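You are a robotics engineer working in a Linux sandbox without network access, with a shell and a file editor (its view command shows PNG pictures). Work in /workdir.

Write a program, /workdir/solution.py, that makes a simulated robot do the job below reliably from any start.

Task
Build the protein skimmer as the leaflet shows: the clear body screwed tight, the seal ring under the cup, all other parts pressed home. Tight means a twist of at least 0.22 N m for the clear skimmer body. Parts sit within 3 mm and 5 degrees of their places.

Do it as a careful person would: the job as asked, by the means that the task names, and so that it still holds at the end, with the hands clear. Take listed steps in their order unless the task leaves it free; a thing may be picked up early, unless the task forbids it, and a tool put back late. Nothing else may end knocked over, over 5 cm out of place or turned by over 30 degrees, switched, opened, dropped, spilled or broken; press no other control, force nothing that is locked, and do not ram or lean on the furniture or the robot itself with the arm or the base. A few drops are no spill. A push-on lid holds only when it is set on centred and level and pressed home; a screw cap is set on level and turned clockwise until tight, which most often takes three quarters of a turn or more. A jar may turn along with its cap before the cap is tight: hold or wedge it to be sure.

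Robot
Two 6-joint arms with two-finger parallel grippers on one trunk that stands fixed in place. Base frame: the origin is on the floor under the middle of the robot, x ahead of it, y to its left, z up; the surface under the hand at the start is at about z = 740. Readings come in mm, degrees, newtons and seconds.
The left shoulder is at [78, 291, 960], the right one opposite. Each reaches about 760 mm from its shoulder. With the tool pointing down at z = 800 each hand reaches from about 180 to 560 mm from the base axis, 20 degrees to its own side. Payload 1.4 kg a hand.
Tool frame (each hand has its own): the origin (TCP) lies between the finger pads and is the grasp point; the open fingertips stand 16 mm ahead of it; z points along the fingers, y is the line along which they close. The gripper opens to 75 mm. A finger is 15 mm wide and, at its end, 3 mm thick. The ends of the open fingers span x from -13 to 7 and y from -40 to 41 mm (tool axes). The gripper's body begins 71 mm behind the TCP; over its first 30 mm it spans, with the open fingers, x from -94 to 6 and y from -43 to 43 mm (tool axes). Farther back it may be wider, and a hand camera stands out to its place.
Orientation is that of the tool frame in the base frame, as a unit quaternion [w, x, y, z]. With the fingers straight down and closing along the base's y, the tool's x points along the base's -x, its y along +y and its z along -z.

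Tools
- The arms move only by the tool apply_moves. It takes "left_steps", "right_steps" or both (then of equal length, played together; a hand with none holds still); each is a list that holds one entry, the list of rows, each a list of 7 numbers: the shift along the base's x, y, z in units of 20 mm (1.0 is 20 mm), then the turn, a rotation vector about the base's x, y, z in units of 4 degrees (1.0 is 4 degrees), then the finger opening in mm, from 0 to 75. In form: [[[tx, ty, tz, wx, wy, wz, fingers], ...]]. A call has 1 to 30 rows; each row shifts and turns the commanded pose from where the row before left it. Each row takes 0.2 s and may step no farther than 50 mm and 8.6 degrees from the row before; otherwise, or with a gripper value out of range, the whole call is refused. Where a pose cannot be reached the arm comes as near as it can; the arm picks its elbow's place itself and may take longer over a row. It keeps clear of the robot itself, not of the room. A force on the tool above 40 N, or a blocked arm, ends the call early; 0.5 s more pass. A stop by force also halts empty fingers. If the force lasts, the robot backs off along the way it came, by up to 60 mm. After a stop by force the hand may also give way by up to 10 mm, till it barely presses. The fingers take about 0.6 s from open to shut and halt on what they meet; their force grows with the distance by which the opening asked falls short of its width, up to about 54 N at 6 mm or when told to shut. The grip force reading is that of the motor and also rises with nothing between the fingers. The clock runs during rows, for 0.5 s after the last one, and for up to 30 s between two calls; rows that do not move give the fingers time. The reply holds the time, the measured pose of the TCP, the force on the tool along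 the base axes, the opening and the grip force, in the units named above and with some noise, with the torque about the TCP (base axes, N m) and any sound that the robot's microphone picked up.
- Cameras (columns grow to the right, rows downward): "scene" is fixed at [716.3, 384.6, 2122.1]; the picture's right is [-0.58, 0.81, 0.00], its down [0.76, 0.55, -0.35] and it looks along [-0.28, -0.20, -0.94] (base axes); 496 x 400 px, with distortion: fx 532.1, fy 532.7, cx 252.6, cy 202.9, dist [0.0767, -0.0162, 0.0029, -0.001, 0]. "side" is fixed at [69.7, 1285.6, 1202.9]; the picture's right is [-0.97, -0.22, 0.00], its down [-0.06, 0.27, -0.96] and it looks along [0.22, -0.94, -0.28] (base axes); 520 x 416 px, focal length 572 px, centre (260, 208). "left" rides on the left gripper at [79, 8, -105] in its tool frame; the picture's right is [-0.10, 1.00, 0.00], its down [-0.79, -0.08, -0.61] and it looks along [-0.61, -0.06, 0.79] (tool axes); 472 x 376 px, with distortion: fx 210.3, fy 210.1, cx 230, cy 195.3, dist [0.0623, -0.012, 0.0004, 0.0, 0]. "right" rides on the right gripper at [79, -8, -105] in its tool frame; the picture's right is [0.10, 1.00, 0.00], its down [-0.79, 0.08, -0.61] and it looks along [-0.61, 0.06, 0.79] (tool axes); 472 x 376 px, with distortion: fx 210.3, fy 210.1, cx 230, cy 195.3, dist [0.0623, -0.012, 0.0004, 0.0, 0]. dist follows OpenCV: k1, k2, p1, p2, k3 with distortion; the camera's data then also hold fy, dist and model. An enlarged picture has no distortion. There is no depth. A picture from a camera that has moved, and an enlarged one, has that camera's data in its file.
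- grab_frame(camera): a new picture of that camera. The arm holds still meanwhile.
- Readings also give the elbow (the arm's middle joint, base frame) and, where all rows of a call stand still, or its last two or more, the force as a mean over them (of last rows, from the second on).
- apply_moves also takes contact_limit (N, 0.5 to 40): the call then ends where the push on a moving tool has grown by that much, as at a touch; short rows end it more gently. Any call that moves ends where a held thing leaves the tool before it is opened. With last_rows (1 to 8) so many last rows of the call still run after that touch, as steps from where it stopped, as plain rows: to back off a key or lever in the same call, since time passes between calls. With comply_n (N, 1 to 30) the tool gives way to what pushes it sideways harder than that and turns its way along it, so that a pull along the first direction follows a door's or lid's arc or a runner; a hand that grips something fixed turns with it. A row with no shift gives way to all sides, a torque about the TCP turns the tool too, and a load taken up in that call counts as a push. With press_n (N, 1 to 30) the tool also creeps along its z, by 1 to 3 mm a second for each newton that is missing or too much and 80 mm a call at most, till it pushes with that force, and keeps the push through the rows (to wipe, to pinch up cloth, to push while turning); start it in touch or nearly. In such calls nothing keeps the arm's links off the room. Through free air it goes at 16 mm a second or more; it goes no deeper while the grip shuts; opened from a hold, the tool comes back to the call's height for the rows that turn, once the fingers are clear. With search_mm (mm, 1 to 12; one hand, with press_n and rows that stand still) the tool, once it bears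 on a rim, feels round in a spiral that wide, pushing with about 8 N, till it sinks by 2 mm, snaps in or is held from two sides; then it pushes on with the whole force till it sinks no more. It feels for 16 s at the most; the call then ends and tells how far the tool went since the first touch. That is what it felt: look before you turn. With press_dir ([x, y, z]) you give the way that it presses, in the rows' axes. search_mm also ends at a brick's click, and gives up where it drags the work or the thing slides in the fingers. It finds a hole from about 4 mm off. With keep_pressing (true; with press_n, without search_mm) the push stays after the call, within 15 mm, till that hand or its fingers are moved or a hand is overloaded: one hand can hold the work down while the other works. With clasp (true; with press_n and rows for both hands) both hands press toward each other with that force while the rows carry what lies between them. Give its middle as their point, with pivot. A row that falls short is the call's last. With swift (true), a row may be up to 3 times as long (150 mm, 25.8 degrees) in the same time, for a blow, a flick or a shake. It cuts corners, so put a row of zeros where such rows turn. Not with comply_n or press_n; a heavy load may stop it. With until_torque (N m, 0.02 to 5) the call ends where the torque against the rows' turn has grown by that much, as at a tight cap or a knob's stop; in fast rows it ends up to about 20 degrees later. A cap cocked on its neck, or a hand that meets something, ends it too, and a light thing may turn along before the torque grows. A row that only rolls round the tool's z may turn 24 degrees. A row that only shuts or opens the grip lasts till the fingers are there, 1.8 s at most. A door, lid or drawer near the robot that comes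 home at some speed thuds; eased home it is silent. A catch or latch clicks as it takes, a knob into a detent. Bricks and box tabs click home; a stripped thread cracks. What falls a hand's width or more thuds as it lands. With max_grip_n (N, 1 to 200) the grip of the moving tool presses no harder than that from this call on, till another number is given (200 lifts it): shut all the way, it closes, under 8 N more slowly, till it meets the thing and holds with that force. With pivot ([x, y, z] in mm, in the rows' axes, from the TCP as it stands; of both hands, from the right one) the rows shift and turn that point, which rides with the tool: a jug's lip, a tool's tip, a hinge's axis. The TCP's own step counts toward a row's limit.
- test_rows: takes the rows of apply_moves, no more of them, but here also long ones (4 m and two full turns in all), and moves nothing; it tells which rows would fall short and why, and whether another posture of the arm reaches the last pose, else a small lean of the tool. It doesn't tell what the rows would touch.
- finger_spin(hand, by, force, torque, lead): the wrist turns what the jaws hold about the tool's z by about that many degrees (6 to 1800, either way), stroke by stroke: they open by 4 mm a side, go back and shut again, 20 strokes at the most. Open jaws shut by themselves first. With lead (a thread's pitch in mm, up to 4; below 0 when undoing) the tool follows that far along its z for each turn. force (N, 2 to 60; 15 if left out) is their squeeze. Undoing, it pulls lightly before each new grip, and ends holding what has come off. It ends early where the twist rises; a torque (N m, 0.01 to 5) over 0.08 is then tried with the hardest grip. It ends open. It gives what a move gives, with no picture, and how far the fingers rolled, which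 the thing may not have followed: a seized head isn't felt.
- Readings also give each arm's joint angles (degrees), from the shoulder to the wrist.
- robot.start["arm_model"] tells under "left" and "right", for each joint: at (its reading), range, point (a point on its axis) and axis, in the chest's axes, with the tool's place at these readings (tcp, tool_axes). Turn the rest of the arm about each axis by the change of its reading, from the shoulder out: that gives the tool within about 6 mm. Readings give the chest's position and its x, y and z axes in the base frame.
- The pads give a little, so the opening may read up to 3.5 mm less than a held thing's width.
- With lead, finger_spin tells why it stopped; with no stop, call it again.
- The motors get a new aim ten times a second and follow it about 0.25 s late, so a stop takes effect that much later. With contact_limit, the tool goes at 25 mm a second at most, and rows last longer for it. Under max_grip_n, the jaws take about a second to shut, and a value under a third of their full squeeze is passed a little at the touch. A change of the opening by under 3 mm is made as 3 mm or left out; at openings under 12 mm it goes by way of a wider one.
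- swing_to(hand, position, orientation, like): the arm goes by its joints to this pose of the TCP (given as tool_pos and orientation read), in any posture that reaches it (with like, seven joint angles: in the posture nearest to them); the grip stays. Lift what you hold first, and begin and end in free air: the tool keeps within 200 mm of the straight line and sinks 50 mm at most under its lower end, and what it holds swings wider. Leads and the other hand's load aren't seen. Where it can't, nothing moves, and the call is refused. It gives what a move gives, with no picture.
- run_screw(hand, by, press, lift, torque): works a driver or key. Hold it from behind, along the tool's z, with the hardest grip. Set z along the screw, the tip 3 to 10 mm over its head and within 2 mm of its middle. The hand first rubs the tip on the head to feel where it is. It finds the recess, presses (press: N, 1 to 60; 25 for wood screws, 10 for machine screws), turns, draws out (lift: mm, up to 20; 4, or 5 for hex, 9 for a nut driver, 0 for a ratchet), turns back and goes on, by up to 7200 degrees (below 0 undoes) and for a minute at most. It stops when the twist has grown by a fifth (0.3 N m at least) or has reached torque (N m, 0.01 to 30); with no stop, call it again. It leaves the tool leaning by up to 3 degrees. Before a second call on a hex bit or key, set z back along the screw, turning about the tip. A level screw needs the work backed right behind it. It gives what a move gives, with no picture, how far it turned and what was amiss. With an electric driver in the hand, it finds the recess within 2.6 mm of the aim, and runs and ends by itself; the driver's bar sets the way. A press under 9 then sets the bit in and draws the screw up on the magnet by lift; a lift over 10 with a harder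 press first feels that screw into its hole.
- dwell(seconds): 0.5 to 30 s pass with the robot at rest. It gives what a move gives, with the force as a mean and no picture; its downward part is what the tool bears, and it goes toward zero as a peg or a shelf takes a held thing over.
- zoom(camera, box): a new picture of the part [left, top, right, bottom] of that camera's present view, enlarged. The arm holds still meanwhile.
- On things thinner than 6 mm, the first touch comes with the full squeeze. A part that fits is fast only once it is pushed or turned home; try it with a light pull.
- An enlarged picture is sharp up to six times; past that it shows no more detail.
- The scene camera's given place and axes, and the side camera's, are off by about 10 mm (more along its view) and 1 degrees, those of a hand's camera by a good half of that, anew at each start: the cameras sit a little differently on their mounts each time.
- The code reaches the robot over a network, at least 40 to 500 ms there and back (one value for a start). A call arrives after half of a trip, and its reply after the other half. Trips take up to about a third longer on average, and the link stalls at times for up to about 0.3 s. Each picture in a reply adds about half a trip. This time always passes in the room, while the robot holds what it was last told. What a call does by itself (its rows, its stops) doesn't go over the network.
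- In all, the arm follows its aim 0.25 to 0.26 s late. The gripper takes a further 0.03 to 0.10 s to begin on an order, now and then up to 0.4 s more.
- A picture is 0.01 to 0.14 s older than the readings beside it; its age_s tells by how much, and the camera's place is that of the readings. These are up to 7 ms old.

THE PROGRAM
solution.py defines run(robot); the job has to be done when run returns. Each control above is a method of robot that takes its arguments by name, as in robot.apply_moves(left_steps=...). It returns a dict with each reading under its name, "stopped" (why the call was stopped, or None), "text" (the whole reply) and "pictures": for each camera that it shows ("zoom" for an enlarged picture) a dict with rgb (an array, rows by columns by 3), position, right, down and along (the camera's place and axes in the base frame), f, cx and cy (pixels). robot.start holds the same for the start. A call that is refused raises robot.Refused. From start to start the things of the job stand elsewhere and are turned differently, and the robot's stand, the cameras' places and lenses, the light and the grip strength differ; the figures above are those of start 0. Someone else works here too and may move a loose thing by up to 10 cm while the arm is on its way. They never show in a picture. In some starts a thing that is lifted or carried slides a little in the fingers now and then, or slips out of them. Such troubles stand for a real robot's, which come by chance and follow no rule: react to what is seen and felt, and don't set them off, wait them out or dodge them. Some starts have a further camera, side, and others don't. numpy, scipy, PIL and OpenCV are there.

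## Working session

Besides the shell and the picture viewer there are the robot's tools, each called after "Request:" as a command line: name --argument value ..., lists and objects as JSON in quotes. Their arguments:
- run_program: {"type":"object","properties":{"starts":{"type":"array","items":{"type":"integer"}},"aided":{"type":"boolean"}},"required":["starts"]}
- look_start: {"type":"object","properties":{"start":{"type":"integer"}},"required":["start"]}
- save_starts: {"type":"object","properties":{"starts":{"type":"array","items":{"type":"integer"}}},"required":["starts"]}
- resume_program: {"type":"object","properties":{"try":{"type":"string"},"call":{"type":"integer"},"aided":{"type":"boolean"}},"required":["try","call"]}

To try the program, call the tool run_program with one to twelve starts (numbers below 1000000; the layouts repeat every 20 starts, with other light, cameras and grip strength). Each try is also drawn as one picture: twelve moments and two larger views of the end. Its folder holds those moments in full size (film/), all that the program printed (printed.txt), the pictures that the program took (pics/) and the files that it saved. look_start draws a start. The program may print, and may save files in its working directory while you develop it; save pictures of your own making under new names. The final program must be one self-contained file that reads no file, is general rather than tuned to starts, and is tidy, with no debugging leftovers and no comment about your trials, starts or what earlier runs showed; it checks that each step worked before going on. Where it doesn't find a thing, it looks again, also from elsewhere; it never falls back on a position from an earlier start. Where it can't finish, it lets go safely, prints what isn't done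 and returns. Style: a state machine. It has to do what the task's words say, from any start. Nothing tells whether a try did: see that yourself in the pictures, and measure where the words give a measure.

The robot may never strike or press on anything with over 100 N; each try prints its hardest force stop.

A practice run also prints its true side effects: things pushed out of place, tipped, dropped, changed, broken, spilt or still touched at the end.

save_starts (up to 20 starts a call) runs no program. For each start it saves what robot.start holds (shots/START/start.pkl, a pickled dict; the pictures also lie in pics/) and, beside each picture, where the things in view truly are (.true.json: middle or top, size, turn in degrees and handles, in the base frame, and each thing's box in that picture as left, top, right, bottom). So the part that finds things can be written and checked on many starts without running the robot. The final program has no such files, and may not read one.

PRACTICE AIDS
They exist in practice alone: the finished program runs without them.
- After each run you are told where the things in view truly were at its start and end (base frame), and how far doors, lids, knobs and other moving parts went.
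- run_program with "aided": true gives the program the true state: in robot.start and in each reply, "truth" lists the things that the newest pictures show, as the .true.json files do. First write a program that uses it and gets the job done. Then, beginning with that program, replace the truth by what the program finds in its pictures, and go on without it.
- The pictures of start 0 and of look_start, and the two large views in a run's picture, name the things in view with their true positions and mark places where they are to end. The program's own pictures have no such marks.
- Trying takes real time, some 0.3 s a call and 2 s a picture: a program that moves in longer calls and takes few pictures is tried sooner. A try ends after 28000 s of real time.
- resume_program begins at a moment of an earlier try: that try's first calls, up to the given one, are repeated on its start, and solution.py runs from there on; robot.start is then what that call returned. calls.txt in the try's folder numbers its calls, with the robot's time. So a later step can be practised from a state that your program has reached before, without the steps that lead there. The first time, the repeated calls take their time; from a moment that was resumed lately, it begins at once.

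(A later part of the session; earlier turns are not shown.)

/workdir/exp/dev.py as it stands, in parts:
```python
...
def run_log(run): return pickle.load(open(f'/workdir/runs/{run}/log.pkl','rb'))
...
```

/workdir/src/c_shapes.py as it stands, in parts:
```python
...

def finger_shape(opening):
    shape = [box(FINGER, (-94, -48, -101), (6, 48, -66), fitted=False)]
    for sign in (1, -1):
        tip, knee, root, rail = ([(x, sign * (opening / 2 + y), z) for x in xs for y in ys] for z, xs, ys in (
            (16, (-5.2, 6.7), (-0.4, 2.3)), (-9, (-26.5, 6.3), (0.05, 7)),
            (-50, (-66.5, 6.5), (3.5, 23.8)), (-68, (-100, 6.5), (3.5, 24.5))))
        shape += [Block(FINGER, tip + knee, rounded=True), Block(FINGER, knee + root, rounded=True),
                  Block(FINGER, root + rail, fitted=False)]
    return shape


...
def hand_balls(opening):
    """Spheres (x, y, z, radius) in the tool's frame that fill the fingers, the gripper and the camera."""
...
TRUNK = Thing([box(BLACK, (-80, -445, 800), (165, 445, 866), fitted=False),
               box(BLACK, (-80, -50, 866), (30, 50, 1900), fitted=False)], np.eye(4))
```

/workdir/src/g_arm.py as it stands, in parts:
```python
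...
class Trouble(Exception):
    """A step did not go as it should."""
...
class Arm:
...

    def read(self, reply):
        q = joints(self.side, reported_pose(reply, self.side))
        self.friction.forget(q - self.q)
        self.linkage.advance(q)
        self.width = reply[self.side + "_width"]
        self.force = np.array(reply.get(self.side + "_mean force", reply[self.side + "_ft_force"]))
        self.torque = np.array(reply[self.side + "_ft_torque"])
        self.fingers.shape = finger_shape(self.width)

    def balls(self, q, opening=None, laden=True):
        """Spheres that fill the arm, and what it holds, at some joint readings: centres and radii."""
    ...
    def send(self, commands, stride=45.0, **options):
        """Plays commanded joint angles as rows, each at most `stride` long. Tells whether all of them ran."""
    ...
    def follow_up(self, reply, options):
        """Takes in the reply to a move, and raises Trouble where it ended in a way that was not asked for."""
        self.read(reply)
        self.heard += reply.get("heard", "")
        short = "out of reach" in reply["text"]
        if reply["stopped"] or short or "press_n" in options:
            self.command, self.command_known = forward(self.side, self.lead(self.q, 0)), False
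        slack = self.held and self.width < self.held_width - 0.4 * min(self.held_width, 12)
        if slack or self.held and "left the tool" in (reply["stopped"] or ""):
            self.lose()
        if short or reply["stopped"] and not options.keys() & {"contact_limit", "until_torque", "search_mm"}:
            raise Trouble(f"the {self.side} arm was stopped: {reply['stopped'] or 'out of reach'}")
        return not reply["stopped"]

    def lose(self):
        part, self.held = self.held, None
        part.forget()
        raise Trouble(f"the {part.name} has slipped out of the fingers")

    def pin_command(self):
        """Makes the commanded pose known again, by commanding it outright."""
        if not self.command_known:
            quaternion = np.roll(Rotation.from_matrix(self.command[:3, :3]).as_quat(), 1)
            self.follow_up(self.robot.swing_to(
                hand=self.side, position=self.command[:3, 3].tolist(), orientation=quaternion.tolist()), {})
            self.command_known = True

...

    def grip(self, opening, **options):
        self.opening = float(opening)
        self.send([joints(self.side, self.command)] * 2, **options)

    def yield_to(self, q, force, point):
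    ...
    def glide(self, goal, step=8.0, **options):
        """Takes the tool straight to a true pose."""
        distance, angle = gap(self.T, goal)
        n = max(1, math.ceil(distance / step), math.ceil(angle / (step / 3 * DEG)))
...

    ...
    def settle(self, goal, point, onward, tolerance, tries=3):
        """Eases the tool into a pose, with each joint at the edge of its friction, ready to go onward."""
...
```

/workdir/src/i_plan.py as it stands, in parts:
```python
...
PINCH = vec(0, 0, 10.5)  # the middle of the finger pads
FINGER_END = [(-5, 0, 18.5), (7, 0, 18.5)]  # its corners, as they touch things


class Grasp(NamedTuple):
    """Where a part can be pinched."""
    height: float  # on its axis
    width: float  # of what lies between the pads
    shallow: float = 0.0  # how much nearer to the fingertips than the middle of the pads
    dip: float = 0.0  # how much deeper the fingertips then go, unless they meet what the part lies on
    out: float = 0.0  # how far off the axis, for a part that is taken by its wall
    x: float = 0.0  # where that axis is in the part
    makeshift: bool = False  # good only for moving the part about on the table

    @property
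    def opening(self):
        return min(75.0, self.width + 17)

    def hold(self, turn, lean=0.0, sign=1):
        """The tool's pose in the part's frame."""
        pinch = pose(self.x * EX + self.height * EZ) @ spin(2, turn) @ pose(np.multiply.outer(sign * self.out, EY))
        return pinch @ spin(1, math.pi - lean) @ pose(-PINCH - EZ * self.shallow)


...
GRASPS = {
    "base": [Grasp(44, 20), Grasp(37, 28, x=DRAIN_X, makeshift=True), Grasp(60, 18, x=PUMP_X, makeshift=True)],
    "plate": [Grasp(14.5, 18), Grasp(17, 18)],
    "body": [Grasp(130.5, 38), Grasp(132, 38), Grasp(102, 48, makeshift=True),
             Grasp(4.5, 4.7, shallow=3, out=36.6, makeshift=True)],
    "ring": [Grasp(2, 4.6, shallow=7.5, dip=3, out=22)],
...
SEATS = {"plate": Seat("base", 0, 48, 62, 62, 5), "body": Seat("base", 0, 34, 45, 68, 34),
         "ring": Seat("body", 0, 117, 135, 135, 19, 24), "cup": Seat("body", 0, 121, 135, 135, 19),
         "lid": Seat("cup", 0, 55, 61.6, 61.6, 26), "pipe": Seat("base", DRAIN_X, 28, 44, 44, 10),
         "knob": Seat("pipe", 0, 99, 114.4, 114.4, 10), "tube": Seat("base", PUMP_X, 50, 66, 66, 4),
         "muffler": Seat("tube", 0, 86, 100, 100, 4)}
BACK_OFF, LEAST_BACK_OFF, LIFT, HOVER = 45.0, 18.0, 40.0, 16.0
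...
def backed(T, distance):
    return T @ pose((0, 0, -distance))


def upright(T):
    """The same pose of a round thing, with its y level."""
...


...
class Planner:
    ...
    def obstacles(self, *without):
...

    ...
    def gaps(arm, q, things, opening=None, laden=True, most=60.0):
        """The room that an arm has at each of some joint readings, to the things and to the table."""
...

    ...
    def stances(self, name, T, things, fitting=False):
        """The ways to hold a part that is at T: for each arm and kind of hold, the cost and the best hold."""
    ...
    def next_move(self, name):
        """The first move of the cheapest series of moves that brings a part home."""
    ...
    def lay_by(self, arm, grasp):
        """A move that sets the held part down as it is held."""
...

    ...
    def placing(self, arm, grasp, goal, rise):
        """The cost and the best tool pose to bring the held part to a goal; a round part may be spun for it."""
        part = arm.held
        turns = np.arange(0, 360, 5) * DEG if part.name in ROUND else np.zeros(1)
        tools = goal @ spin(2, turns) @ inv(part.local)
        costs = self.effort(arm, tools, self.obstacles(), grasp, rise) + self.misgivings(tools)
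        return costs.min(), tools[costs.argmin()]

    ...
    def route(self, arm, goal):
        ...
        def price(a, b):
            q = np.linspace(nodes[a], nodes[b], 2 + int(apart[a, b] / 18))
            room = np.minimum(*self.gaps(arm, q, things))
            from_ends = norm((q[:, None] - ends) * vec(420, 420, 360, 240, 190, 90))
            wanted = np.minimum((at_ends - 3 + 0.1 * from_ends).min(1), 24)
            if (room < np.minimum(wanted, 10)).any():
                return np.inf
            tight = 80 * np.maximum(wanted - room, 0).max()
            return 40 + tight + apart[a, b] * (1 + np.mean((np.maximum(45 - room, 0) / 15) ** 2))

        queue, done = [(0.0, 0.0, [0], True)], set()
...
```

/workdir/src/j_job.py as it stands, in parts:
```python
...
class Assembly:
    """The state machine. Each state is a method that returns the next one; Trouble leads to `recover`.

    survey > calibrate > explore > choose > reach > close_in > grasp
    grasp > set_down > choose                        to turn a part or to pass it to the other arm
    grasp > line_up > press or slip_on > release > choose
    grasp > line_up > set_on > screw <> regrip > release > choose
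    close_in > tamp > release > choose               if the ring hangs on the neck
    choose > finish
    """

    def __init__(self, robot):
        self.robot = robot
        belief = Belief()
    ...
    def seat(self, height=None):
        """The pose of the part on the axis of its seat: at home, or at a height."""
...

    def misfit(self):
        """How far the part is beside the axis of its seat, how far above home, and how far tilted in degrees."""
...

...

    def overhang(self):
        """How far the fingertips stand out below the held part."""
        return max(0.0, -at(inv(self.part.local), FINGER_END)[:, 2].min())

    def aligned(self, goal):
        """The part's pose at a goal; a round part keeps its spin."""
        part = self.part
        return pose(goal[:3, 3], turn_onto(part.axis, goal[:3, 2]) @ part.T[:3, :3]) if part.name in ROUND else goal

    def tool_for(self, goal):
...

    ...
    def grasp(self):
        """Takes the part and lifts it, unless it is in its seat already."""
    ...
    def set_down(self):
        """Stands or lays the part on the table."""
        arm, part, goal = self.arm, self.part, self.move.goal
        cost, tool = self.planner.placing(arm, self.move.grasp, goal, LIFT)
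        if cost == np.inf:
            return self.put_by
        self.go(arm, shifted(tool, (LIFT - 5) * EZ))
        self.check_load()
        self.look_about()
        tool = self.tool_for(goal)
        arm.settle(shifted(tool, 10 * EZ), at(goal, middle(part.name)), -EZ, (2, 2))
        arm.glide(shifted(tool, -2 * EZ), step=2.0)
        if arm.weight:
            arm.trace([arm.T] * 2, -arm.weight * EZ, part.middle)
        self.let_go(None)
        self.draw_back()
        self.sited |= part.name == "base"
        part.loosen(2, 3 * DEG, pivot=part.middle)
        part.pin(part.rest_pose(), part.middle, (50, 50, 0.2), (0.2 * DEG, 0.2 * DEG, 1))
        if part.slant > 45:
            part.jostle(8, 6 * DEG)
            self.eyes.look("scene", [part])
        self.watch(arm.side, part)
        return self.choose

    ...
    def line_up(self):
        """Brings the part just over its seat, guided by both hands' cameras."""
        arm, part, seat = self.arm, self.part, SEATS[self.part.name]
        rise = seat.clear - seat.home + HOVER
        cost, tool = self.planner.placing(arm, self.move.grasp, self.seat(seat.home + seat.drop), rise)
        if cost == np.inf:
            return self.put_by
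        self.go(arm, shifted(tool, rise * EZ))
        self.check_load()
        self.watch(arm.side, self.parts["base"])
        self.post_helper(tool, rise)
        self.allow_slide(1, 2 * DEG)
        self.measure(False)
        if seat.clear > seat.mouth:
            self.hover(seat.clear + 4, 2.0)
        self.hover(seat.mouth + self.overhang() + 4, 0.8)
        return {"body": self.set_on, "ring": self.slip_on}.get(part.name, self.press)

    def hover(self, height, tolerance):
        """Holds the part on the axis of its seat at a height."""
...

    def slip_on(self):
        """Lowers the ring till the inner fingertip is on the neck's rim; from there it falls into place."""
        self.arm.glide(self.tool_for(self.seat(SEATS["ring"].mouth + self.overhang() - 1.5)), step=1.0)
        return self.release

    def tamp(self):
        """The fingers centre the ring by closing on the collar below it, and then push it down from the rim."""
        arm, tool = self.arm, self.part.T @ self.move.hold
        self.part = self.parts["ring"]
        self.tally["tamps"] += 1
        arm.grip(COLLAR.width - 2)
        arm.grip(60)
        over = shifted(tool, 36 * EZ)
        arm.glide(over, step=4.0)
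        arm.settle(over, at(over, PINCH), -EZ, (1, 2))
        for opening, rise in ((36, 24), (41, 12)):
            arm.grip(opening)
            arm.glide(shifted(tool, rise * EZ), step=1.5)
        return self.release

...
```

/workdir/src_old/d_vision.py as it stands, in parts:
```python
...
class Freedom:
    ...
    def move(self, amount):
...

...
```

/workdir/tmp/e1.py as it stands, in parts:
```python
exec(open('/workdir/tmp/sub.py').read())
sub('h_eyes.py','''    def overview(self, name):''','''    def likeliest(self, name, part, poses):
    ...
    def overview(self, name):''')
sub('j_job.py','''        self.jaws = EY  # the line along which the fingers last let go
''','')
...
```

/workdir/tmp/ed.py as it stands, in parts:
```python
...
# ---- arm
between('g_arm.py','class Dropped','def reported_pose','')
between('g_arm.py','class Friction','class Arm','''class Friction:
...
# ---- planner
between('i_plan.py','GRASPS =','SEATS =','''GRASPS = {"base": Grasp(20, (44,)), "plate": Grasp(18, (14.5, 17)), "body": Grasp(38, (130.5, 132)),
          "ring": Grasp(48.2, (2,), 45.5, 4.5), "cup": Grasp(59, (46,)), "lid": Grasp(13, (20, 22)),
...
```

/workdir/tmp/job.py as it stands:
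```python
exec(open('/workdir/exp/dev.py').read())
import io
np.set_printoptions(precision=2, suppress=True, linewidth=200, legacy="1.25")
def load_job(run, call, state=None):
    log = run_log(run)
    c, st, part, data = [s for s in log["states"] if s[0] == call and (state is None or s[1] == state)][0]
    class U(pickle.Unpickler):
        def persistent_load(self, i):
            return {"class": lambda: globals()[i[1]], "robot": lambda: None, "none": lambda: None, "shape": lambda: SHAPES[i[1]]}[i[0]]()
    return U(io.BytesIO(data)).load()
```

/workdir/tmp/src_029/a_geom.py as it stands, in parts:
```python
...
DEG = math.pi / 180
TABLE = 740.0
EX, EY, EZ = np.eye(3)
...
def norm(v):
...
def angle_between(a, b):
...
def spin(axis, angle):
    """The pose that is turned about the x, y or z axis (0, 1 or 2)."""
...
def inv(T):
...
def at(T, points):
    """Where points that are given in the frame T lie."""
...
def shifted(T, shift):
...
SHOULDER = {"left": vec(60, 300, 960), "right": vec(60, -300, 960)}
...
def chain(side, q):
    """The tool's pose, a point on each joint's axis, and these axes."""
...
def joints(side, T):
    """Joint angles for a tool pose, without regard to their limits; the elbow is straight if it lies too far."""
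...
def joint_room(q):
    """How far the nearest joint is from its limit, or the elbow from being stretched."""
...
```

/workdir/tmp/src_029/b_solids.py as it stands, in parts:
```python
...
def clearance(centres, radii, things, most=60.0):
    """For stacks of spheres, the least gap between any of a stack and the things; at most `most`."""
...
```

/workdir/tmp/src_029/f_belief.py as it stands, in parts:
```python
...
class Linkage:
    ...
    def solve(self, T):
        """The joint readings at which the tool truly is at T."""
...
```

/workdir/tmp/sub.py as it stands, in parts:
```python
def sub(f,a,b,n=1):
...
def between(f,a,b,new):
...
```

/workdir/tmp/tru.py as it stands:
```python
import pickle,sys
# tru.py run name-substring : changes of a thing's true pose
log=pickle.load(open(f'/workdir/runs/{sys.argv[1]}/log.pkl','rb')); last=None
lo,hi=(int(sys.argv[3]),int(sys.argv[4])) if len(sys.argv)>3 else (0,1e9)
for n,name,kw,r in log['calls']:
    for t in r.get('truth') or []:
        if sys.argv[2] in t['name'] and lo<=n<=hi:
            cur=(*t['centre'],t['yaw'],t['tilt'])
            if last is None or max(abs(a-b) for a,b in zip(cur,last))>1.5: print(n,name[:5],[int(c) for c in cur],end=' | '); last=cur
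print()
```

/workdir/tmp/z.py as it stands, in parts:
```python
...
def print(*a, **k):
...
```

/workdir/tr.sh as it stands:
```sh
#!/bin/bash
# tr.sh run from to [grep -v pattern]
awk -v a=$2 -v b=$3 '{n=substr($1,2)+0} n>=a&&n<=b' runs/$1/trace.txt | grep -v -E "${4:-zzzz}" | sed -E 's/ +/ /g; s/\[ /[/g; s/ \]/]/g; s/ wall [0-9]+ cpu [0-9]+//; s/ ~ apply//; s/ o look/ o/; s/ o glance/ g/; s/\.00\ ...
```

View /workdir/runs/030_start9/film.png

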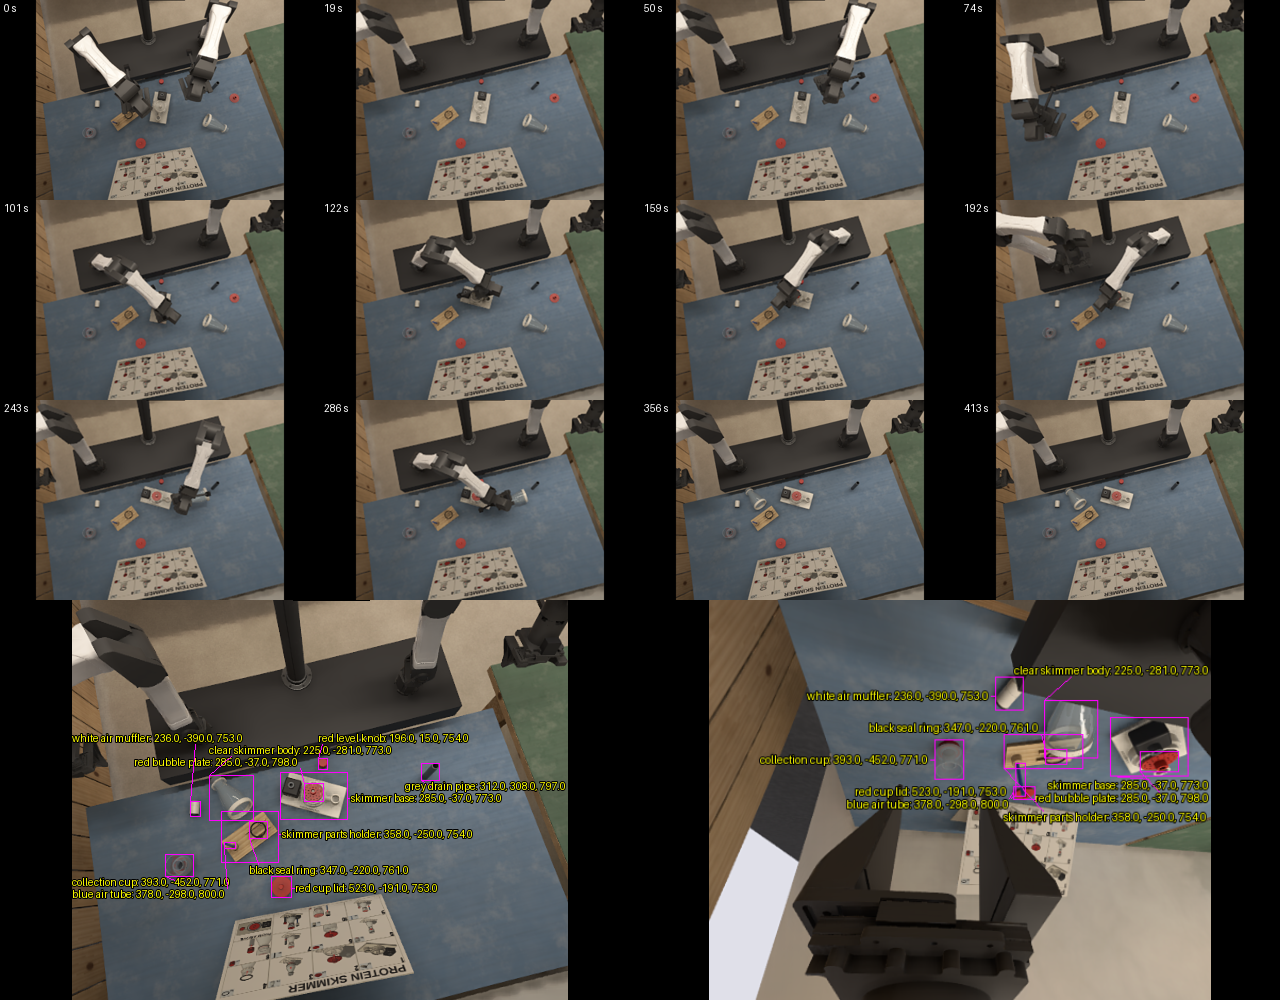

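```bash
cd /workdir && export OMP_NUM_THREADS=1 && for r in 4 7 8 10; do a=$(grep "== slip_on" runs/030_start$r/trace.txt | head -1 | sed -E 's/^\[([0-9]+)\].*/\1/'); echo "--- $r $a"; ./tr.sh 030_start$r $((a-4)) $((a+7)) | cut -c1-170; done; cat > tmp/t1.py <<'E'
exec(open('/workdir/tmp/job.py').read())
for run in sorted(glob.glob('/workdir/runs/02[89]*')+glob.glob('/workdir/runs/030*')):
    run=os.path.basename(run); log=run_log(run)
    sts=log['states']
    for i,(c,st,part,_) in enumerate(sts):
        if st=='slip_on':
            job=load_job(run,c,st); L=inv(job.part.local)
            tamp=any(s[1]=='tamp' for s in sts[i:])
            print(run,c,'overhang %.1f'%job.overhang(),'tip mid %.1f'%at(L,(0,0,18.5))[2],'lean %.0f'%(angle_between(L[:3,2],-EZ)/DEG),'misfit',job.misfit(),'off',(inv(job.seat())@job.part.T)[:2,3]@(inv(job.seat())@job.arm.T)[:2,:2]*job.move.grasp.out/22,'side %.0f'%job.part.local[1,3],'TAMP' if tamp else '')
E
python3 tmp/t1.py
```

```text
--- 4 249
[245] o right base 1/3/51/1.7; body 0.80/0/146/0.4; ring 0.88/1/565/0.4
[246] o left body 0.91/2/226/1.0; ring 0.84/3/377/1.7
[247] r 8 [421.9 -65.9 937.8] F [-3 -2.8 -0.4] M [-0.01 0 -0.01] w 4.40 50.40  m [0.57 25.97 0.44]
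[248] o right base 1/1/49/0.4; body 0.81/0/165/0.2; ring 0.89/0/566/0.1
[249] o left body 0.91/1/229/0.2; ring 0.81/2/367/0.8
[249] truth [433, -98, 919] 1 -56 [917, 922] base [433, -98, 773] 141 0
[249] == slip_on ring right [0.56 26.37 0.49]
[250] r 8 [421.1 -63.5 931.7] F [0.7 0.3 1.7] M [-0.02 0.05 0.05] w 4.40 51.20  m [2.53 20.18 0.32]
[250] truth [432, -96, 913] 1 -56 [911, 915] base [433, -98, 773] 141 0
[250] == release ring right [2.53 20.18 0.32]
[251] r 2 [418.3 -59.5 931.5] F [-2 -1.4 0.9] M [0.05 0.01 0.02] w 21.40 0.20  m [2.53 20.18 0.32]
[252] r 8 [408.6 -66.6 971.5] F [-0.5 0.2 -2.5] M [-0.02 -0.03 -0.03] w 21.40 0  m [2.53 20.18 0.32]
[253] o right body 0.72/3/152/2.7
[255] o right base 0.86/0/334/0.5; body 0.87/0/143/0.3; ring 0.79/17/296/1.1
[256] o left base 0.90/1/59/0.7; body 0.90/1/126/0.9; ring 0.87/1/256/0.4
--- 7 321
[317] o right base 0.93/1/124/1.2; body 0.83/0/128/0.3; ring 0.90/0/556/0.2
[318] o left body 0.80/2/252/0.8; ring 0.75/3/396/1.3
[319] r 8 [317.1 -143.2 928.2] F [0.8 -1.3 1.1] M [-0.03 0.02 0.07] w 4.70 50.40  m [0.5 23.28 0.11]
[320] o right base 0.86/7/118/1.1; body 0.90/3/123/0.6; ring 0.90/0/556/0.2
[321] o left body 0.83/1/248/0.3; ring 0.70/0/411/0.6
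[321] truth [329, -162, 916] 0 -55 [914, 918] base [329, -162, 773] 93 0
[321] == slip_on ring right [0.39 23.26 0.14]
[322] r 6 [317 -143.3 924.9] F [1.8 0.3 4.2] M [-0.01 0.07 0.06] w 4.60 51.20  m [0.37 19.98 0.06]
[322] truth [329, -162, 913] 0 -55 [911, 915] base [329, -162, 773] 93 0
[322] == release ring right [0.37 19.98 0.06]
[323] r 2 [316.9 -143.7 925.3] F [0.1 -0.7 0.2] M [-0.01 0.03 0.03] w 21.60 0.10  m [0.37 19.98 0.06]
[324] r 8 [316.2 -143.4 971] F [0.1 -1.1 -2.7] M [0.01 -0.02 0.03] w 21.60 0.10  m [0.37 19.98 0.06]
[325] o right body 0.75/0/121/1.0
[327] o right base 0.84/0/379/0.1; body 0.69/0/149/0.1; ring 0.77/0/301/0.6
[328] o left base 1/0/21/0.2; body 0.89/0/105/0.4; ring 0.59/1/187/0.4
--- 8 313
[309] o left base 0.87/1/116/0.6; body 0.95/0/124/0.1; ring 0.83/0/84/0.2
[310] r 8 [359 -34.2 927.4] F [1 -0.1 1.3] M [0.03 0.03 0.03] w 4.80 53.60  m [1.74 25.47 0.27]
[311] r 8 [357.5 -34.2 926.4] F [-4.5 -3 -1.9] M [0 -0.06 -0.02] w 4.80 53.80  m [0.42 24.14 0.24]
[312] o right base 1/0/34/0.4; body 0.87/0/158/0.6; ring 0.86/1/553/0.6
[313] o left body 0.88/2/234/0.9; ring 0.83/3/346/1.1
[313] truth [374, -38, 917] 1 -53 [915, 920] base [375, -39, 773] 45 0
[313] == slip_on ring right [0.59 24.34 0.05]
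[314] r 4 [358 -33.9 925] F [1.3 0.7 2.4] M [0 0.01 0.04] w 4.80 53.90  m [0.86 23.05 0.27]
[314] truth [375, -38, 916] 1 -53 [913, 918] base [375, -39, 773] 45 0
[314] == release ring right [0.86 23.05 0.27]
[315] r 2 [355.7 -30.6 925.4] F [-1.3 -0.9 1.1] M [0.06 0.05 0.03] w 21.80 0.10  m [0.86 23.05 0.27]
[316] r 8 [349.3 -34.4 971.9] F [-0.3 0 -1.8] M [0.04 -0.05 0] w 21.80 0  m [0.86 23.05 0.27]
[317] o right body 0.77/0/151/0.7
[319] o right base 0.95/0/131/0.7; body 0.82/0/128/0.3; ring 0.88/14/282/2.3
[320] o left base 0.85/0/139/0.4; body 0.94/0/142/0.1; ring 0.87/0/254/0.6
--- 10 319
[315] o right base 0.93/0/213/0.4; body 0.82/0/127/0.6; ring 0.88/2/387/0.5
[316] o left base 0.83/0/61/0.7; body 0.85/0/116/0.4; ring 0.82/1/136/0.5
[317] r 8 [334.7 -44 932.6] F [1.9 1.3 2.3] M [-0.01 0.01 0.03] w 5 55  m [0.26 25.99 0.22]
[318] o right base 0.94/0/106/0.7; body 0.88/0/125/0.2; ring 0.91/1/544/0.3
[319] o left body 0.89/1/232/1.4; ring 0.85/2/465/1.6
[319] truth [353, -41, 920] 0 26 [918, 922] base [353, -40, 773] 70 0
[319] == slip_on ring right [0.18 26.71 0.3]
[320] r 8 [335.1 -44.9 927] F [1 2.3 3.8] M [0.06 0 0.03] w 4.70 55  m [1.27 21.06 0.43]
[320] truth [353, -41, 915] 0 26 [912, 917] base [353, -40, 773] 70 0
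[320] == release ring right [1.27 21.06 0.43]
[321] r 2 [335.7 -43.9 926.6] F [1.7 0.6 2.6] M [-0.02 0.01 0.02] w 22 0.10  m [1.27 21.06 0.43]
[322] r 8 [336.1 -46.4 971.7] F [-1.7 -1.3 -1.7] M [0.01 -0.06 0.01] w 22 0.10  m [1.27 21.06 0.43]
[323] o right body 0.61/2/146/2.0
[325] o right base 0.94/1/271/0.5; body 0.79/0/123/0.3; ring 0.91/3/343/1.3
[326] o left base 0.85/0/79/0.2; body 0.91/1/138/0.4; ring 0.85/1/128/0.8
029_start0 262 overhang 0.3 tip mid 0.9 lean 10 misfit [ 0.78 19.3   0.27] off [-0.39 -0.67] side 22 TAMP
029_start12 365 overhang 0.3 tip mid 0.9 lean 9 misfit [ 0.1  22.12  0.21] off [ 0.09 -0.02] side -21 
029_start2 439 overhang 0.0 tip mid 0.7 lean 1 misfit [ 0.44 19.7   0.32] off [-0.    0.44] side 21 
029_start3 373 overhang 0.0 tip mid 3.1 lean 21 misfit [ 0.43 20.91  0.15] off [-0.31 -0.28] side -21 
029_start5 282 overhang 0.0 tip mid 1.6 lean 10 misfit [ 0.59 23.03  0.19] off [0.58 0.07] side -21 
030_start10 319 overhang 2.4 tip mid -2.4 lean 0 misfit [ 0.18 26.71  0.3 ] off [0.1  0.15] side -21 TAMP
030_start4 249 overhang 1.9 tip mid -0.7 lean 10 misfit [ 0.56 26.37  0.49] off [-0.53 -0.14] side -21 TAMP
030_start7 321 overhang 0.9 tip mid -0.9 lean 0 misfit [ 0.39 23.26  0.14] off [-0.3  -0.26] side -21 
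030_start8 313 overhang 4.4 tip mid -3.2 lean 10 misfit [ 0.59 24.34  0.05] off [-0.1   0.58] side -21 TAMP
```

```bash
cd /workdir && ./tr.sh 030_start8 351 392 'o (scene|left|right)|g right|truth' | cut -c1-190; echo; ./tr.sh 030_start4 266 280 | cut -c1-170; python3 tmp/tru.py 030_start8 ring 340 400
```

```text
[351] r 1 [369.3 -55.2 943.7] F [3.1 1.3 2] M [-0.03 0.06 0.01] w 66.30 0.10  m [0.13 0.1 0.13]
[352] o right body 0.81/1/138/0.8
[353] r 8 [371.4 -51.7 923.5] F [0.3 0.6 2] M [-0.01 0.04 0.07] w 66.30 0.10  m [0.14 0.1 0.13]
[354] o right body 0.76/0/124/0.4
[355] r 8 [371 -48.4 900.7] F [0 -0.9 1.6] M [0.01 0 0.03] w 66.30 0.20  m [0.14 0.1 0.13]
[355] == close_in body right [0.14 0.1 0.13]
[356] r 8 [371.6 -48.3 896] F [-3.5 -2.8 1] M [0.01 -0.06 -0.03] w 66.30 0.20  m [0.14 0.1 0.13]
[357] r 8 [372.3 -47.9 897.3] F [0.2 -0.5 0.6] M [0.01 0.01 0.04] w 66.30 0  m [0.14 0.1 0.13]
[358] o right body 0.82/0/124/0.2
[358] == tamp body right [0.15 0.1 0.12]
[359] r 2 [373 -48.2 896.4] F [-1.3 -1.8 1.6] M [0.04 0.11 0.05] w 46.80 52.10 stopped in row 2 (right hand): the held thing left the tool; the comma  m [0.75 10.76 19.74]
[359] tamp: the right arm was stopped: stopped in row 2 (right hand): the held thing left the tool; the commanded pose is now the measured one
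[360] ~ swing r 0 [373.4 -48.4 896.7] F [2.4 1.6 0.4] M [0.17 0.15 -0.06] w 46.80 50.50  m [0.75 10.76 19.74]
[361] r 2 [373.8 -48.8 896.7] F [-0.7 -1.6 0.2] M [0.07 -0.01 0.02] w 65.80 0.10  m [0.75 10.76 19.74]
[362] r 8 [367.5 -54.4 940.3] F [-2.6 -2.2 -3] M [0.05 -0.05 0.01] w 65.80 0.10  m [0.75 10.76 19.74]
[363] r 19 [149.7 -521.6 1019] F [2 -3.1 2.6] M [-0.02 0.04 0] w 65.80 0  m [0.75 10.76 19.74]
[364] o scene leaflet 0.99/2/258/6.0
[365] o scene base 0.94/0/408/0.8
[366] o scene holder 0.96/0/279/1.3
[367] o scene ring 0.91/5/241/2.5
[368] o scene tube 0.94/0/94/0.3
[369] o scene muffler 0.92/0/99/0.4
[370] o scene lid 0.99/1/113/4.8
[371] o scene knob 0.85/0/96/1.8
[372] o scene cup 0.92/0/192/1.3
[373] o scene pipe 0.59/0/126/1.1
[373] == reach body left [0.14 0.09 0.13]
[374] l 22 [371.7 -29.9 943.1] F [-7 7.9 -2.6] M [-0.02 0.02 0.01] w 66 0.20  m [0.14 0.09 0.13]
[375] o left body 0.77/1/112/2.0
[376] l 8 [375.1 -34.2 922.9] F [-2.8 2.9 -0.6] M [-0.04 0.02 0.01] w 66 0  m [0.15 0.1 0.13]
[377] l 8 [373.7 -33.2 922.8] F [0.9 1.1 0.3] M [0.01 0.04 -0.02] w 66 0  m [0.15 0.1 0.13]
[378] o left body 0.77/6/123/2.1
[379] l 7 [374.3 -38.5 904.3] F [-2.2 4.4 0.3] M [0.04 0.02 0] w 66 0.10  m [0.14 0.1 0.12]
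[379] == close_in body left [0.14 0.1 0.12]
[380] l 8 [375.3 -39.7 901.8] F [0.3 0.1 1] M [0.02 0.01 -0.08] w 66 0  m [0.14 0.1 0.12]
[381] l 8 [374.8 -40.2 902.1] F [0.2 -0.6 1.1] M [0.02 0.02 -0.01] w 66 0  m [0.14 0.1 0.12]
[382] o left body 0.85/0/99/0.5
[382] == tamp body left [0.14 0.1 0.12]
[383] l 2 [373.5 -39.4 901.9] F [1.9 -0.6 3.3] M [-0.06 0.03 -0.02] w 47.90 4.70  m [1.1 10.67 19.85]
[384] l 2 [373.3 -40.1 899.3] F [-3 3.7 -1] M [0.02 -0.02 -0.04] w 59.80 0  m [1.1 10.67 19.85]
[385] l 10 [371.3 -38.7 938.7] F [-6.2 6.2 -2.8] M [-0.05 -0.09 -0.02] w 59.80 0.10  m [1.1 10.67 19.85]
[386] l 8 [373.8 -40 936.9] F [-2.4 3 -0.4] M [-0.02 -0.05 -0.05] w 59.80 0  m [1.1 10.67 19.85]
[387] l 2 [373.2 -40.5 935.1] F [1.7 -1.4 0.3] M [0.03 0 0] w 35.90 0.10  m [1.1 10.67 19.85]
[388] l 7 [374.2 -41.6 927.3] F [3.6 -3.4 2.7] M [0.04 -0.01 0.01] w 36 1.50  m [1.1 10.67 19.85]
[389] l 2 [374.7 -41.1 927.3] F [-0.2 0.5 -0.5] M [0.01 0 -0.01] w 40.90 0.10  m [1.1 10.67 19.85]
[390] l 10 [373.6 -41.1 914.5] F [4.1 -3.7 2] M [0 0 -0.02] w 40.90 0.10  m [1.1 10.67 19.85]
[390] == release ring left [1.1 10.67 19.85]
[391] l 2 [374.1 -40.9 914.4] F [-0.5 1.4 -0.3] M [0.01 -0.03 0.03] w 66 0  m [1.1 10.67 19.85]
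[392] l 8 [370.6 -31.5 957.5] F [0.5 -0.3 0.6] M [0.02 -0.01 0.01] w 66 0  m [1.1 10.67 19.85]

[266] o right body 0.84/1/130/1.0
[266] truth [433, -98, 842] 0 60 [774, 909] base [433, -98, 773] 141 0
[266] == tamp body right [0.11 0.1 0.06]
[267] r 2 [434.6 -83.2 900.6] F [-0.2 -0.3 2] M [-0.02 0 0.07] w 48.50 14.80  m [0.77 11.24 25.1]
[268] r 2 [433.7 -82.8 899.4] F [-3.6 -2.9 -0.1] M [-0.06 -0.02 0] w 60.50 0.20  m [0.77 11.24 25.1]
[269] r 10 [430.6 -85 935.4] F [-5.7 -3.5 -2.3] M [0.04 0 0.05] w 60.50 0  m [0.77 11.24 25.1]
[270] r 8 [434.1 -82.8 937.4] F [3.7 2.3 0.5] M [-0.05 -0.03 0] w 60.50 0  m [0.77 11.24 25.1]
[271] r 8 [433.5 -84.1 937.2] F [1.7 1.1 0] M [-0.05 -0.01 0.01] w 60.50 0  m [0.77 11.24 25.1]
[272] r 2 [433.9 -83.7 937.7] F [4.1 2.4 0.5] M [-0.05 -0.05 0.02] w 36.50 0.10  m [0.77 11.24 25.1]
[273] r 9 [433.9 -82.8 927.2] F [1.7 0.8 5] M [-0.03 0.05 0.01] w 36.50 0.40  m [0.77 11.24 25.1]
[274] r 2 [433 -81.9 927.3] F [-0.2 0.3 2.2] M [-0.07 0.03 -0.02] w 41.60 0  m [0.77 11.24 25.1]
[275] r 10 [433.5 -82.5 926.5] F [2.3 0.9 9] M [-0.18 0.07 0.07] w 41.40 0.10  m [0.77 11.24 25.1]
[275] truth [433, -98, 893] 0 -57 [891, 895] base [433, -98, 773] 140 0
[275] == release ring right [0.77 11.24 25.1]
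[276] r 2 [427.1 -73.8 927] F [2 4.5 8.1] M [-0.28 -0.01 -0.01] w 66.10 0.10  m [0.77 11.24 25.1]
[277] r 8 [439.2 -70.1 968.5] F [-5.9 -3.6 -3.2] M [0.25 -0.32 0] w 66.40 0  m [0.77 11.24 25.1]
[278] o right body 0.59/6/126/4.6
[280] o right base 0.90/1/381/0.9; body 0.72/1/147/0.3; ring 0.78/2/273/1.8
340 apply [374, -38, 904, -61, 24] | 342 apply [369, -33, 906, -62, 27] | 343 apply [374, -38, 904, -62, 24] | 388 apply [375, -40, 893, -62, 0] | 
```

```bash
cd /workdir && for r in 030_start4 030_start10 029_start0 $(ls runs | grep 028); do for a in $(grep "== tamp" runs/$r/trace.txt | sed -E 's/^\[([0-9]+)\].*/\1/'); do echo "$r tamp at $a: $(python3 tmp/tru.py $r ring $((a-1)) $((a+14)))"; ./tr.sh $r $((a+1)) $((a+10)) 'o (scene|left|right)|g right|truth|==' | awk '{for(i=1;i<=NF;i++) if($i=="w") printf "%s w%s z%s | ",$1,$(i+1),$6} END{print ""}'; done; done
```

```text
030_start4 tamp at 266: 265 apply [432, -96, 904, -56, 25] | 273 apply [433, -98, 893, -57, 0] | 
[267] w48.50 z900.6] | [268] w60.50 z899.4] | [269] w60.50 z935.4] | [270] w60.50 z937.4] | [271] w60.50 z937.2] | [272] w36.50 z937.7] | [273] w36.50 z927.2] | [274] w41.60 z927.3] | [275] w41.40 z926.5] | [276] w66.10 z927] | 
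030_start10 tamp at 340: 339 apply [353, -41, 904, 25, 15] | 341 apply [353, -40, 893, 30, 0] | 
[341] w47.20 z897.7] | [342] w47.20 z[353.1 | [343] w65.90 z897.8] | [344] w65.90 z942.2] | [345] w65.90 z1019.9] | 
030_start10 tamp at 366: 365 apply [353, -40, 893, 30, 0] | 
[367] w47.50 z897.8] | [368] w59.80 z897.5] | [369] w59.80 z932.5] | [370] w59.80 z930.1] | [371] w59.80 z935] | [372] w59.80 z934.2] | [373] w35.60 z934.3] | [374] w35.60 z925.9] | [375] w40.70 z926.1] | [376] w40.70 z912.9] | 
029_start0 tamp at 307: 306 apply [318, 16, 903, -100, 15] | 308 apply [318, 16, 893, -95, 0] | 
[308] w48.70 z901.8] | [309] w59.70 z901.8] | [310] w59.70 z934.8] | [311] w59.70 z935] | [312] w59.70 z939] | [313] w35.70 z938.3] | [314] w35.70 z928.8] | [315] w40.60 z927.5] | [316] w40.60 z916.4] | [317] w65.80 z916.1] | 
028_start1 tamp at 432: 431 apply [318, 26, 904, -33, 17] | 441 apply [319, 25, 903, -29, 19] | 
[433] w48 z897.5] | [434] w60 z897.5] | [435] w60 z930.2] | [436] w60 z929.6] | [437] w60 z934.5] | [438] w36 z934.5] | [439] w36 z925.8] | [440] w41.20 z925.8] | [441] w41.20 z920.6] | [442] w66.40 z914.7] | 
028_start1 tamp at 452: 451 apply [319, 26, 902, -29, 19] | 453 apply [318, 26, 893, -27, 0] | 
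[453] w48.40 z900] | [454] w59.60 z898.8] | [455] w59.60 z932.8] | [456] w59.60 z935.8] | [457] w35.60 z935.9] | [458] w35.60 z926.9] | [459] w41.60 z925.6] | [460] w41.60 z913.3] | [461] w65.60 z911.5] | [462] w65.60 z955.9] | 
```

```bash
cd /workdir && export OMP_NUM_THREADS=1 && cat > tmp/t1.py <<'E'
exec(open('/workdir/tmp/job.py').read())
job=load_job('030_start9',209,'choose'); P=job.planner; b=job.parts['body']; print(b.origin,b.axis,P.near_edge)
things=P.obstacles('body')
st=P.stances('body',b.T,things); print(len(st),[(k[0],k[1].height,k[2],round(v[0],1)) for k,v in st.items()])
arm=job.arms['right']
for g in GRASPS['body']:
    kinds=np.array(list(itertools.product(range(-170,181,10),(1,-1) if g.out else (1,),range(0,360,15))))
    tools=upright(b.T)@g.hold(kinds[:,2]*DEG,kinds[:,0]*DEG,kinds[:,1])
    sound=(tools[:,2,2]<0.2)&(np.abs(tools[:,2,1])<0.72)
    hand=hand_balls(round(g.width+5))
    sound[sound]=clearance(at(tools[sound],hand[:,:3]),hand[:,3],[b],2)>1.2
    kinds,tools=kinds[sound],tools[sound]
    for arm in job.arms.values():
        q=arm.linkage.solve(np.stack([tools,backed(tools,BACK_OFF/2),backed(tools,BACK_OFF),shifted(tools,EZ*LIFT)],1))
        room=joint_room(q).min(1)/DEG
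        around,under=(x.min(1) for x in P.gaps(arm,q,things,g.opening,False,16))
        o=np.argsort(-np.minimum(np.minimum(room,around),under+2))[:4]
        print(g.height,arm.side,len(tools),[(tuple(kinds[k].tolist()),'room %.0f around %.0f under %.1f'%(room[k],around[k],under[k])) for k in o])
E
python3 tmp/t1.py
```

```text
[ 282.99 -252.75  783.86] [-0.88 -0.45 -0.17] 168.0
0 []
130.5 left 147 [((100, 1, 0), 'room -6 around -42 under 5.7'), ((120, 1, 15), 'room -6 around -44 under 4.3'), ((110, 1, 345), 'room -8 around -44 under -4.6'), ((110, 1, 0), 'room -6 around -44 under 5.2')]
130.5 right 147 [((120, 1, 315), 'room 15 around -23 under -5.3'), ((120, 1, 330), 'room 4 around -33 under -0.7'), ((120, 1, 345), 'room -12 around -36 under 5.4'), ((110, 1, 315), 'room 20 around -36 under -4.8')]
132 left 147 [((100, 1, 0), 'room -6 around -41 under 5.5'), ((110, 1, 345), 'room -8 around -44 under -4.8'), ((120, 1, 15), 'room -6 around -44 under 4.0'), ((110, 1, 15), 'room -6 around -44 under 3.7')]
132 right 147 [((120, 1, 315), 'room 15 around -24 under -5.5'), ((120, 1, 330), 'room 4 around -35 under -0.9'), ((120, 1, 345), 'room -12 around -36 under 5.1'), ((110, 1, 315), 'room 21 around -38 under -5.0')]
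102 left 182 [((-100, 1, 195), 'room -6 around -10 under 9.5'), ((-100, 1, 210), 'room 18 around -17 under 2.7'), ((-100, 1, 180), 'room -6 around -20 under 12.2'), ((140, 1, 15), 'room -6 around -20 under 8.4')]
102 right 182 [((140, 1, 315), 'room 3 around 5 under -4.4'), ((130, 1, 315), 'room 7 around -4 under -4.2'), ((130, 1, 330), 'room -6 around -1 under 1.4'), ((120, 1, 315), 'room 11 around -10 under -3.9')]
4.5 left 84 [((-160, -1, 195), 'room -6 around 2 under 5.3'), ((-160, -1, 210), 'room -6 around -1 under 9.2'), ((-160, -1, 225), 'room -6 around 1 under 16.7'), ((-170, -1, 225), 'room -9 around 4 under 7.9')]
4.5 right 84 [((-160, 1, 180), 'room -21 around -11 under -6.5'), ((-160, 1, 195), 'room -22 around -13 under -21.9'), ((-160, 1, 165), 'room -22 around -7 under -3.2'), ((-160, -1, 195), 'room -23 around -15 under -3.2')]
```

```bash
cd /workdir && export OMP_NUM_THREADS=1 && cat > tmp/e.py <<'E'
exec(open('/workdir/tmp/sub.py').read())
sub('i_plan.py','FINGER_END = [(-5, 0, 18.5), (7, 0, 18.5)]  # its corners, as they touch things\n','')
sub('c_shapes.py','def finger_shape(opening):','FINGER_END = [(-5, 0, 18.5), (7, 0, 18.5)]  # its corners in the tool\'s frame, as they touch things\n\n\ndef finger_shape(opening):')
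sub('g_arm.py','''    def read(self, reply):''','''    @property
    def overhang(self):
        """How far the fingertips, with a little to spare, stand out below the held part."""
        return max(0.0, 1 - at(inv(self.held.local), FINGER_END)[:, 2].min())

    def read(self, reply):''')
between('j_job.py','    def overhang(self):','    def aligned','')
sub('i_plan.py','tools = goal @ spin(2, turns) @ inv(part.local)','tools = shifted(goal, arm.overhang * EZ) @ spin(2, turns) @ inv(part.local)')
sub('j_job.py','''        tool = self.tool_for(goal)
        arm.settle(shifted(tool, 10''','''        tool = shifted(self.tool_for(goal), arm.overhang * EZ)
        arm.settle(shifted(tool, 10''')
sub('j_job.py','''        self.hover(seat.mouth + self.overhang() + 4, 0.8)
        return {"body": self.set_on, "ring": self.slip_on}.get(part.name, self.press)
''','''        if part.name == "ring":  # it falls down the neck by itself
            self.hover(seat.mouth + arm.overhang + 2.5, 0.55)
            return self.release
        self.hover(seat.mouth + 4, 0.8)
        return self.set_on if part.name == "body" else self.press
''')
between('j_job.py','    def slip_on(self):','    def tamp','')
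sub('j_job.py','grasp > line_up > press or slip_on > release > choose','grasp > line_up > press > release > choose       the ring needs no pressing')
sub('j_job.py','''        for opening, rise in ((36, 24), (41, 12)):
            arm.grip(opening)
            arm.glide(shifted(tool, rise * EZ), step=1.5)
''','''        arm.grip(36)
        arm.glide(shifted(tool, 24.5 * EZ), step=1.5)
        arm.glide(over, step=4.0)
''')
between('g_arm.py','        slack = self.held and','    def lose','''        stopped = reply["stopped"] or ""
        slipped = "left the tool" in stopped
        if self.held and (slipped or self.width < self.held_width - 0.4 * min(self.held_width, 12)):
            self.lose()
        if short or stopped and not slipped and "search_mm" not in options:
            raise Trouble(f"the {self.side} arm was stopped: {stopped or 'out of reach'}")
        return not stopped

''')
sub('g_arm.py','''    def grip(self, opening, **options):
        self.opening = float(opening)
        self.send([joints(self.side, self.command)] * 2, **options)
''','''    def grip(self, opening):
        self.opening = float(opening)
        self.send([joints(self.side, self.command)] * 2)
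        self.pin_command()
''')
sub('i_plan.py','''Grasp(102, 48, makeshift=True),
''','''Grasp(102, 48, makeshift=True), Grasp(78, 55, makeshift=True),
''')
sub('i_plan.py','''            tight = 80 * np.maximum(wanted - room, 0).max()
            return 40 + tight + apart[a, b] * (1 + np.mean((np.maximum(45 - room, 0) / 15) ** 2))
''','''            toll = 1 + (np.maximum(45 - room, 0) / 15) ** 2
            if arm.held:  # a load is best kept low and over the table
                x, _, z = at(arm.linkage.chain(q)[0], arm.held.local[:3, 3]).T
                toll += (np.maximum(self.near_edge + 60 - x, 0) / 30) ** 2 + ((z - TABLE) / 150) ** 2
            return 40 + 80 * np.maximum(wanted - room, 0).max() + apart[a, b] * toll.mean()
''')
E
python3 tmp/e.py; grep -n "\.grip(\|options" src/g_arm.py src/j_job.py; cat > tmp/t1.py <<'E'
exec(open('/workdir/tmp/job.py').read())
job=load_job('030_start9',209,'choose'); P=job.planner; b=job.parts['body']
st=P.stances('body',b.T,P.obstacles('body')); print(len(st),[(k[0],k[1].height,int(k[2]),round(v[0],1)) for k,v in st.items()])
m=P.next_move('body'); print(m.side,m.grasp,m.goal,P.cost)
job=load_job('030_start6',263,'line_up'); P=job.planner; arm=job.arm; seat=SEATS['ring']
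print(arm.overhang,P.placing(arm,job.move.grasp,job.seat(seat.home+seat.drop),34)[0], P.lay_by(arm,job.move.grasp).goal[:3,3])
E
python3 tmp/t1.py
```

```text
src/g_arm.py:100:    def send(self, commands, stride=45.0, **options):
src/g_arm.py:117:            if not self.follow_up(self.robot.apply_moves(**{self.side + "_steps": [rows]}, **options), options):
src/g_arm.py:121:    def follow_up(self, reply, options):
src/g_arm.py:126:        if reply["stopped"] or short or "press_n" in options:
src/g_arm.py:132:        if short or stopped and not slipped and "search_mm" not in options:
src/g_arm.py:173:    def trace(self, poses, force=np.zeros(3), point=np.zeros(3), stride=45.0, **options):
src/g_arm.py:180:        return self.send(commands, stride, **options)
src/g_arm.py:182:    def glide(self, goal, step=8.0, **options):
src/g_arm.py:186:        return self.trace([blend(self.T, goal, k / n) for k in range(1, n + 1)], **options)
src/j_job.py:181:        arm.grip(0)
src/j_job.py:199:        arm.grip(self.move.grasp.opening)
src/j_job.py:421:        arm.grip(COLLAR.width - 2)
src/j_job.py:422:        arm.grip(60)
src/j_job.py:426:        arm.grip(36)
src/j_job.py:514:            arm.grip(max(arm.opening, self.move.grasp.opening))
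0 []Traceback (most recent call last):
  File "/workdir/tmp/t1.py", line 4, in <module>
    m=P.next_move('body'); print(m.side,m.grasp,m.goal,P.cost)
  File "/workdir/src/i_plan.py", line 195, in next_move
    raise Trouble(f"there is no way to bring the {name} home")
Trouble: there is no way to bring the body home
```

```bash
cd /workdir && export OMP_NUM_THREADS=1 && cat > tmp/t3.py <<'E'
exec(open('/workdir/tmp/job.py').read())
job=load_job('030_start9',209,'choose'); P=job.planner; b=job.parts['body']
things=P.obstacles('body')
for g in (Grasp(78,55),Grasp(78,58),Grasp(70,62),Grasp(88,52)):
    kinds=np.array(list(itertools.product(range(-170,181,10),(1,-1) if g.out else (1,),range(0,360,15))))
    tools=upright(b.T)@g.hold(kinds[:,2]*DEG,kinds[:,0]*DEG,kinds[:,1])
    sound=(tools[:,2,2]<0.2)&(np.abs(tools[:,2,1])<0.72)
    hand=hand_balls(round(g.width+5))
    sound[sound]=clearance(at(tools[sound],hand[:,:3]),hand[:,3],[b],2)>1.2
    kinds,tools=kinds[sound],tools[sound]
    print(g.height,g.width,sorted(set(kinds[:,0].tolist())))
    for arm in job.arms.values():
        if not len(tools): continue
        q=arm.linkage.solve(np.stack([tools,backed(tools,BACK_OFF/2),backed(tools,BACK_OFF),shifted(tools,EZ*LIFT)],1))
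        room=joint_room(q).min(1)/DEG
        around,under=(x.min(1) for x in P.gaps(arm,q,things,g.opening,False,16))
        o=np.argsort(-np.minimum(np.minimum(room,around),under+2))[:3]
        print('  ',arm.side,len(tools),[(tuple(kinds[k].tolist()),'room %.0f around %.0f under %.1f'%(room[k],around[k],under[k])) for k in o])
        if arm.side=='right':
            k=o[0]; print('     q',q[k]/DEG); c,r=arm.balls(q[k],g.opening,False); print('     turret',(norm(c-SHOULDER['right'])-r)[:,:-11].min(1)-85,'trunk',clearance(c,r,[TRUNK]))
E
python3 tmp/t3.py
```

```text
78 55 [-70, -60, -50, -40, -30, -20, -10, 0, 10, 20, 30, 40, 50, 60, 70, 80, 90, 100, 110, 120, 130]
   left 154 [((130, 1, 0), 'room -6 around -18 under 15.2'), ((130, 1, 15), 'room -6 around -21 under 11.7'), ((120, 1, 15), 'room -6 around -28 under 11.7')]
   right 154 [((130, 1, 315), 'room 5 around 6 under -2.6'), ((120, 1, 330), 'room -5 around -2 under 4.0'), ((110, 1, 315), 'room 12 around -7 under -1.9')]
     q [[-11.14  41.53 121.25  68.44   1.42 112.86]
 [-11.46  40.99 116.54  73.67   1.17 112.67]
 [-11.74  40.91 111.47  78.79   0.95 112.49]
 [-11.11  34.1  121.07  76.03   1.44 112.88]]
     turret [73.91 83.14 94.57 58.37] trunk [24.89 41.31 57.73 24.89]
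78 58 [-90, -80, -70, -60, -50, -40, -30, -20, -10, 0, 10, 20, 30, 40, 50, 60, 70, 80, 90, 100, 110, 120, 130, 140]
   left 175 [((140, 1, 15), 'room -6 around -8 under 11.2'), ((140, 1, 0), 'room -6 around -8 under 16.5'), ((140, 1, 30), 'room 18 around -14 under 2.8')]
   right 175 [((130, 1, 315), 'room 5 around 6 under -3.7'), ((140, 1, 315), 'room 2 around 2 under -3.8'), ((120, 1, 330), 'room -5 around -1 under 3.3')]
     q [[-11.14  41.53 121.25  68.44   1.42 112.86]
 [-11.46  40.99 116.54  73.67   1.17 112.67]
 [-11.74  40.91 111.47  78.79   0.95 112.49]
 [-11.11  34.1  121.07  76.03   1.44 112.88]]
     turret [72.66 81.95 93.46 57.27] trunk [24.24 40.67 57.09 24.24]
70 62 [-80, -70, -60, -50, -40, -30, -20, -10, 0, 10, 20, 30, 40, 50, 60, 70, 80, 90, 100, 110, 120, 130]
   left 161 [((130, 1, 0), 'room -6 around -12 under 16.4'), ((130, 1, 15), 'room -6 around -17 under 12.7'), ((120, 1, 0), 'room -6 around -23 under 15.5')]
   right 161 [((130, 1, 315), 'room 4 around 3 under -2.3'), ((120, 1, 330), 'room -6 around 2 under 4.6'), ((120, 1, 315), 'room 8 around -7 under -2.0')]
     q [[-10.08  41.99 119.58  69.58   2.26 113.52]
 [-10.46  41.56 114.8   74.78   1.96 113.29]
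 [-10.79  41.57 109.66  79.89   1.7  113.09]
 [-10.06  34.73 119.35  77.05   2.28 113.54]]
     turret [77.25 86.94 98.74 62.63] trunk [31.26 47.68 60.   31.26]
88 52 [-90, -80, -70, -60, -50, -40, -30, -20, -10, 0, 10, 20, 30, 40, 50, 60, 70, 80, 90, 100, 110, 120, 130, 140]
   left 175 [((140, 1, 0), 'room -6 around -15 under 15.0'), ((140, 1, 15), 'room -6 around -15 under 10.3'), ((-90, 1, 195), 'room -6 around -18 under 10.0')]
   right 175 [((130, 1, 315), 'room 6 around 2 under -3.3'), ((140, 1, 315), 'room 3 around 3 under -3.4'), ((120, 1, 330), 'room -3 around -4 under 3.0')]
     q [[-12.54  41.   123.27  67.01   0.32 112.  ]
 [-12.77  40.33 118.64  72.29   0.13 111.85]
 [-12.98  40.12 113.66  77.44  -0.03 111.72]
 [-12.5   33.35 123.15  74.76   0.35 112.02]]
     turret [69.88 78.5  89.44 53.21] trunk [16.76 33.19 49.61 16.76]
```

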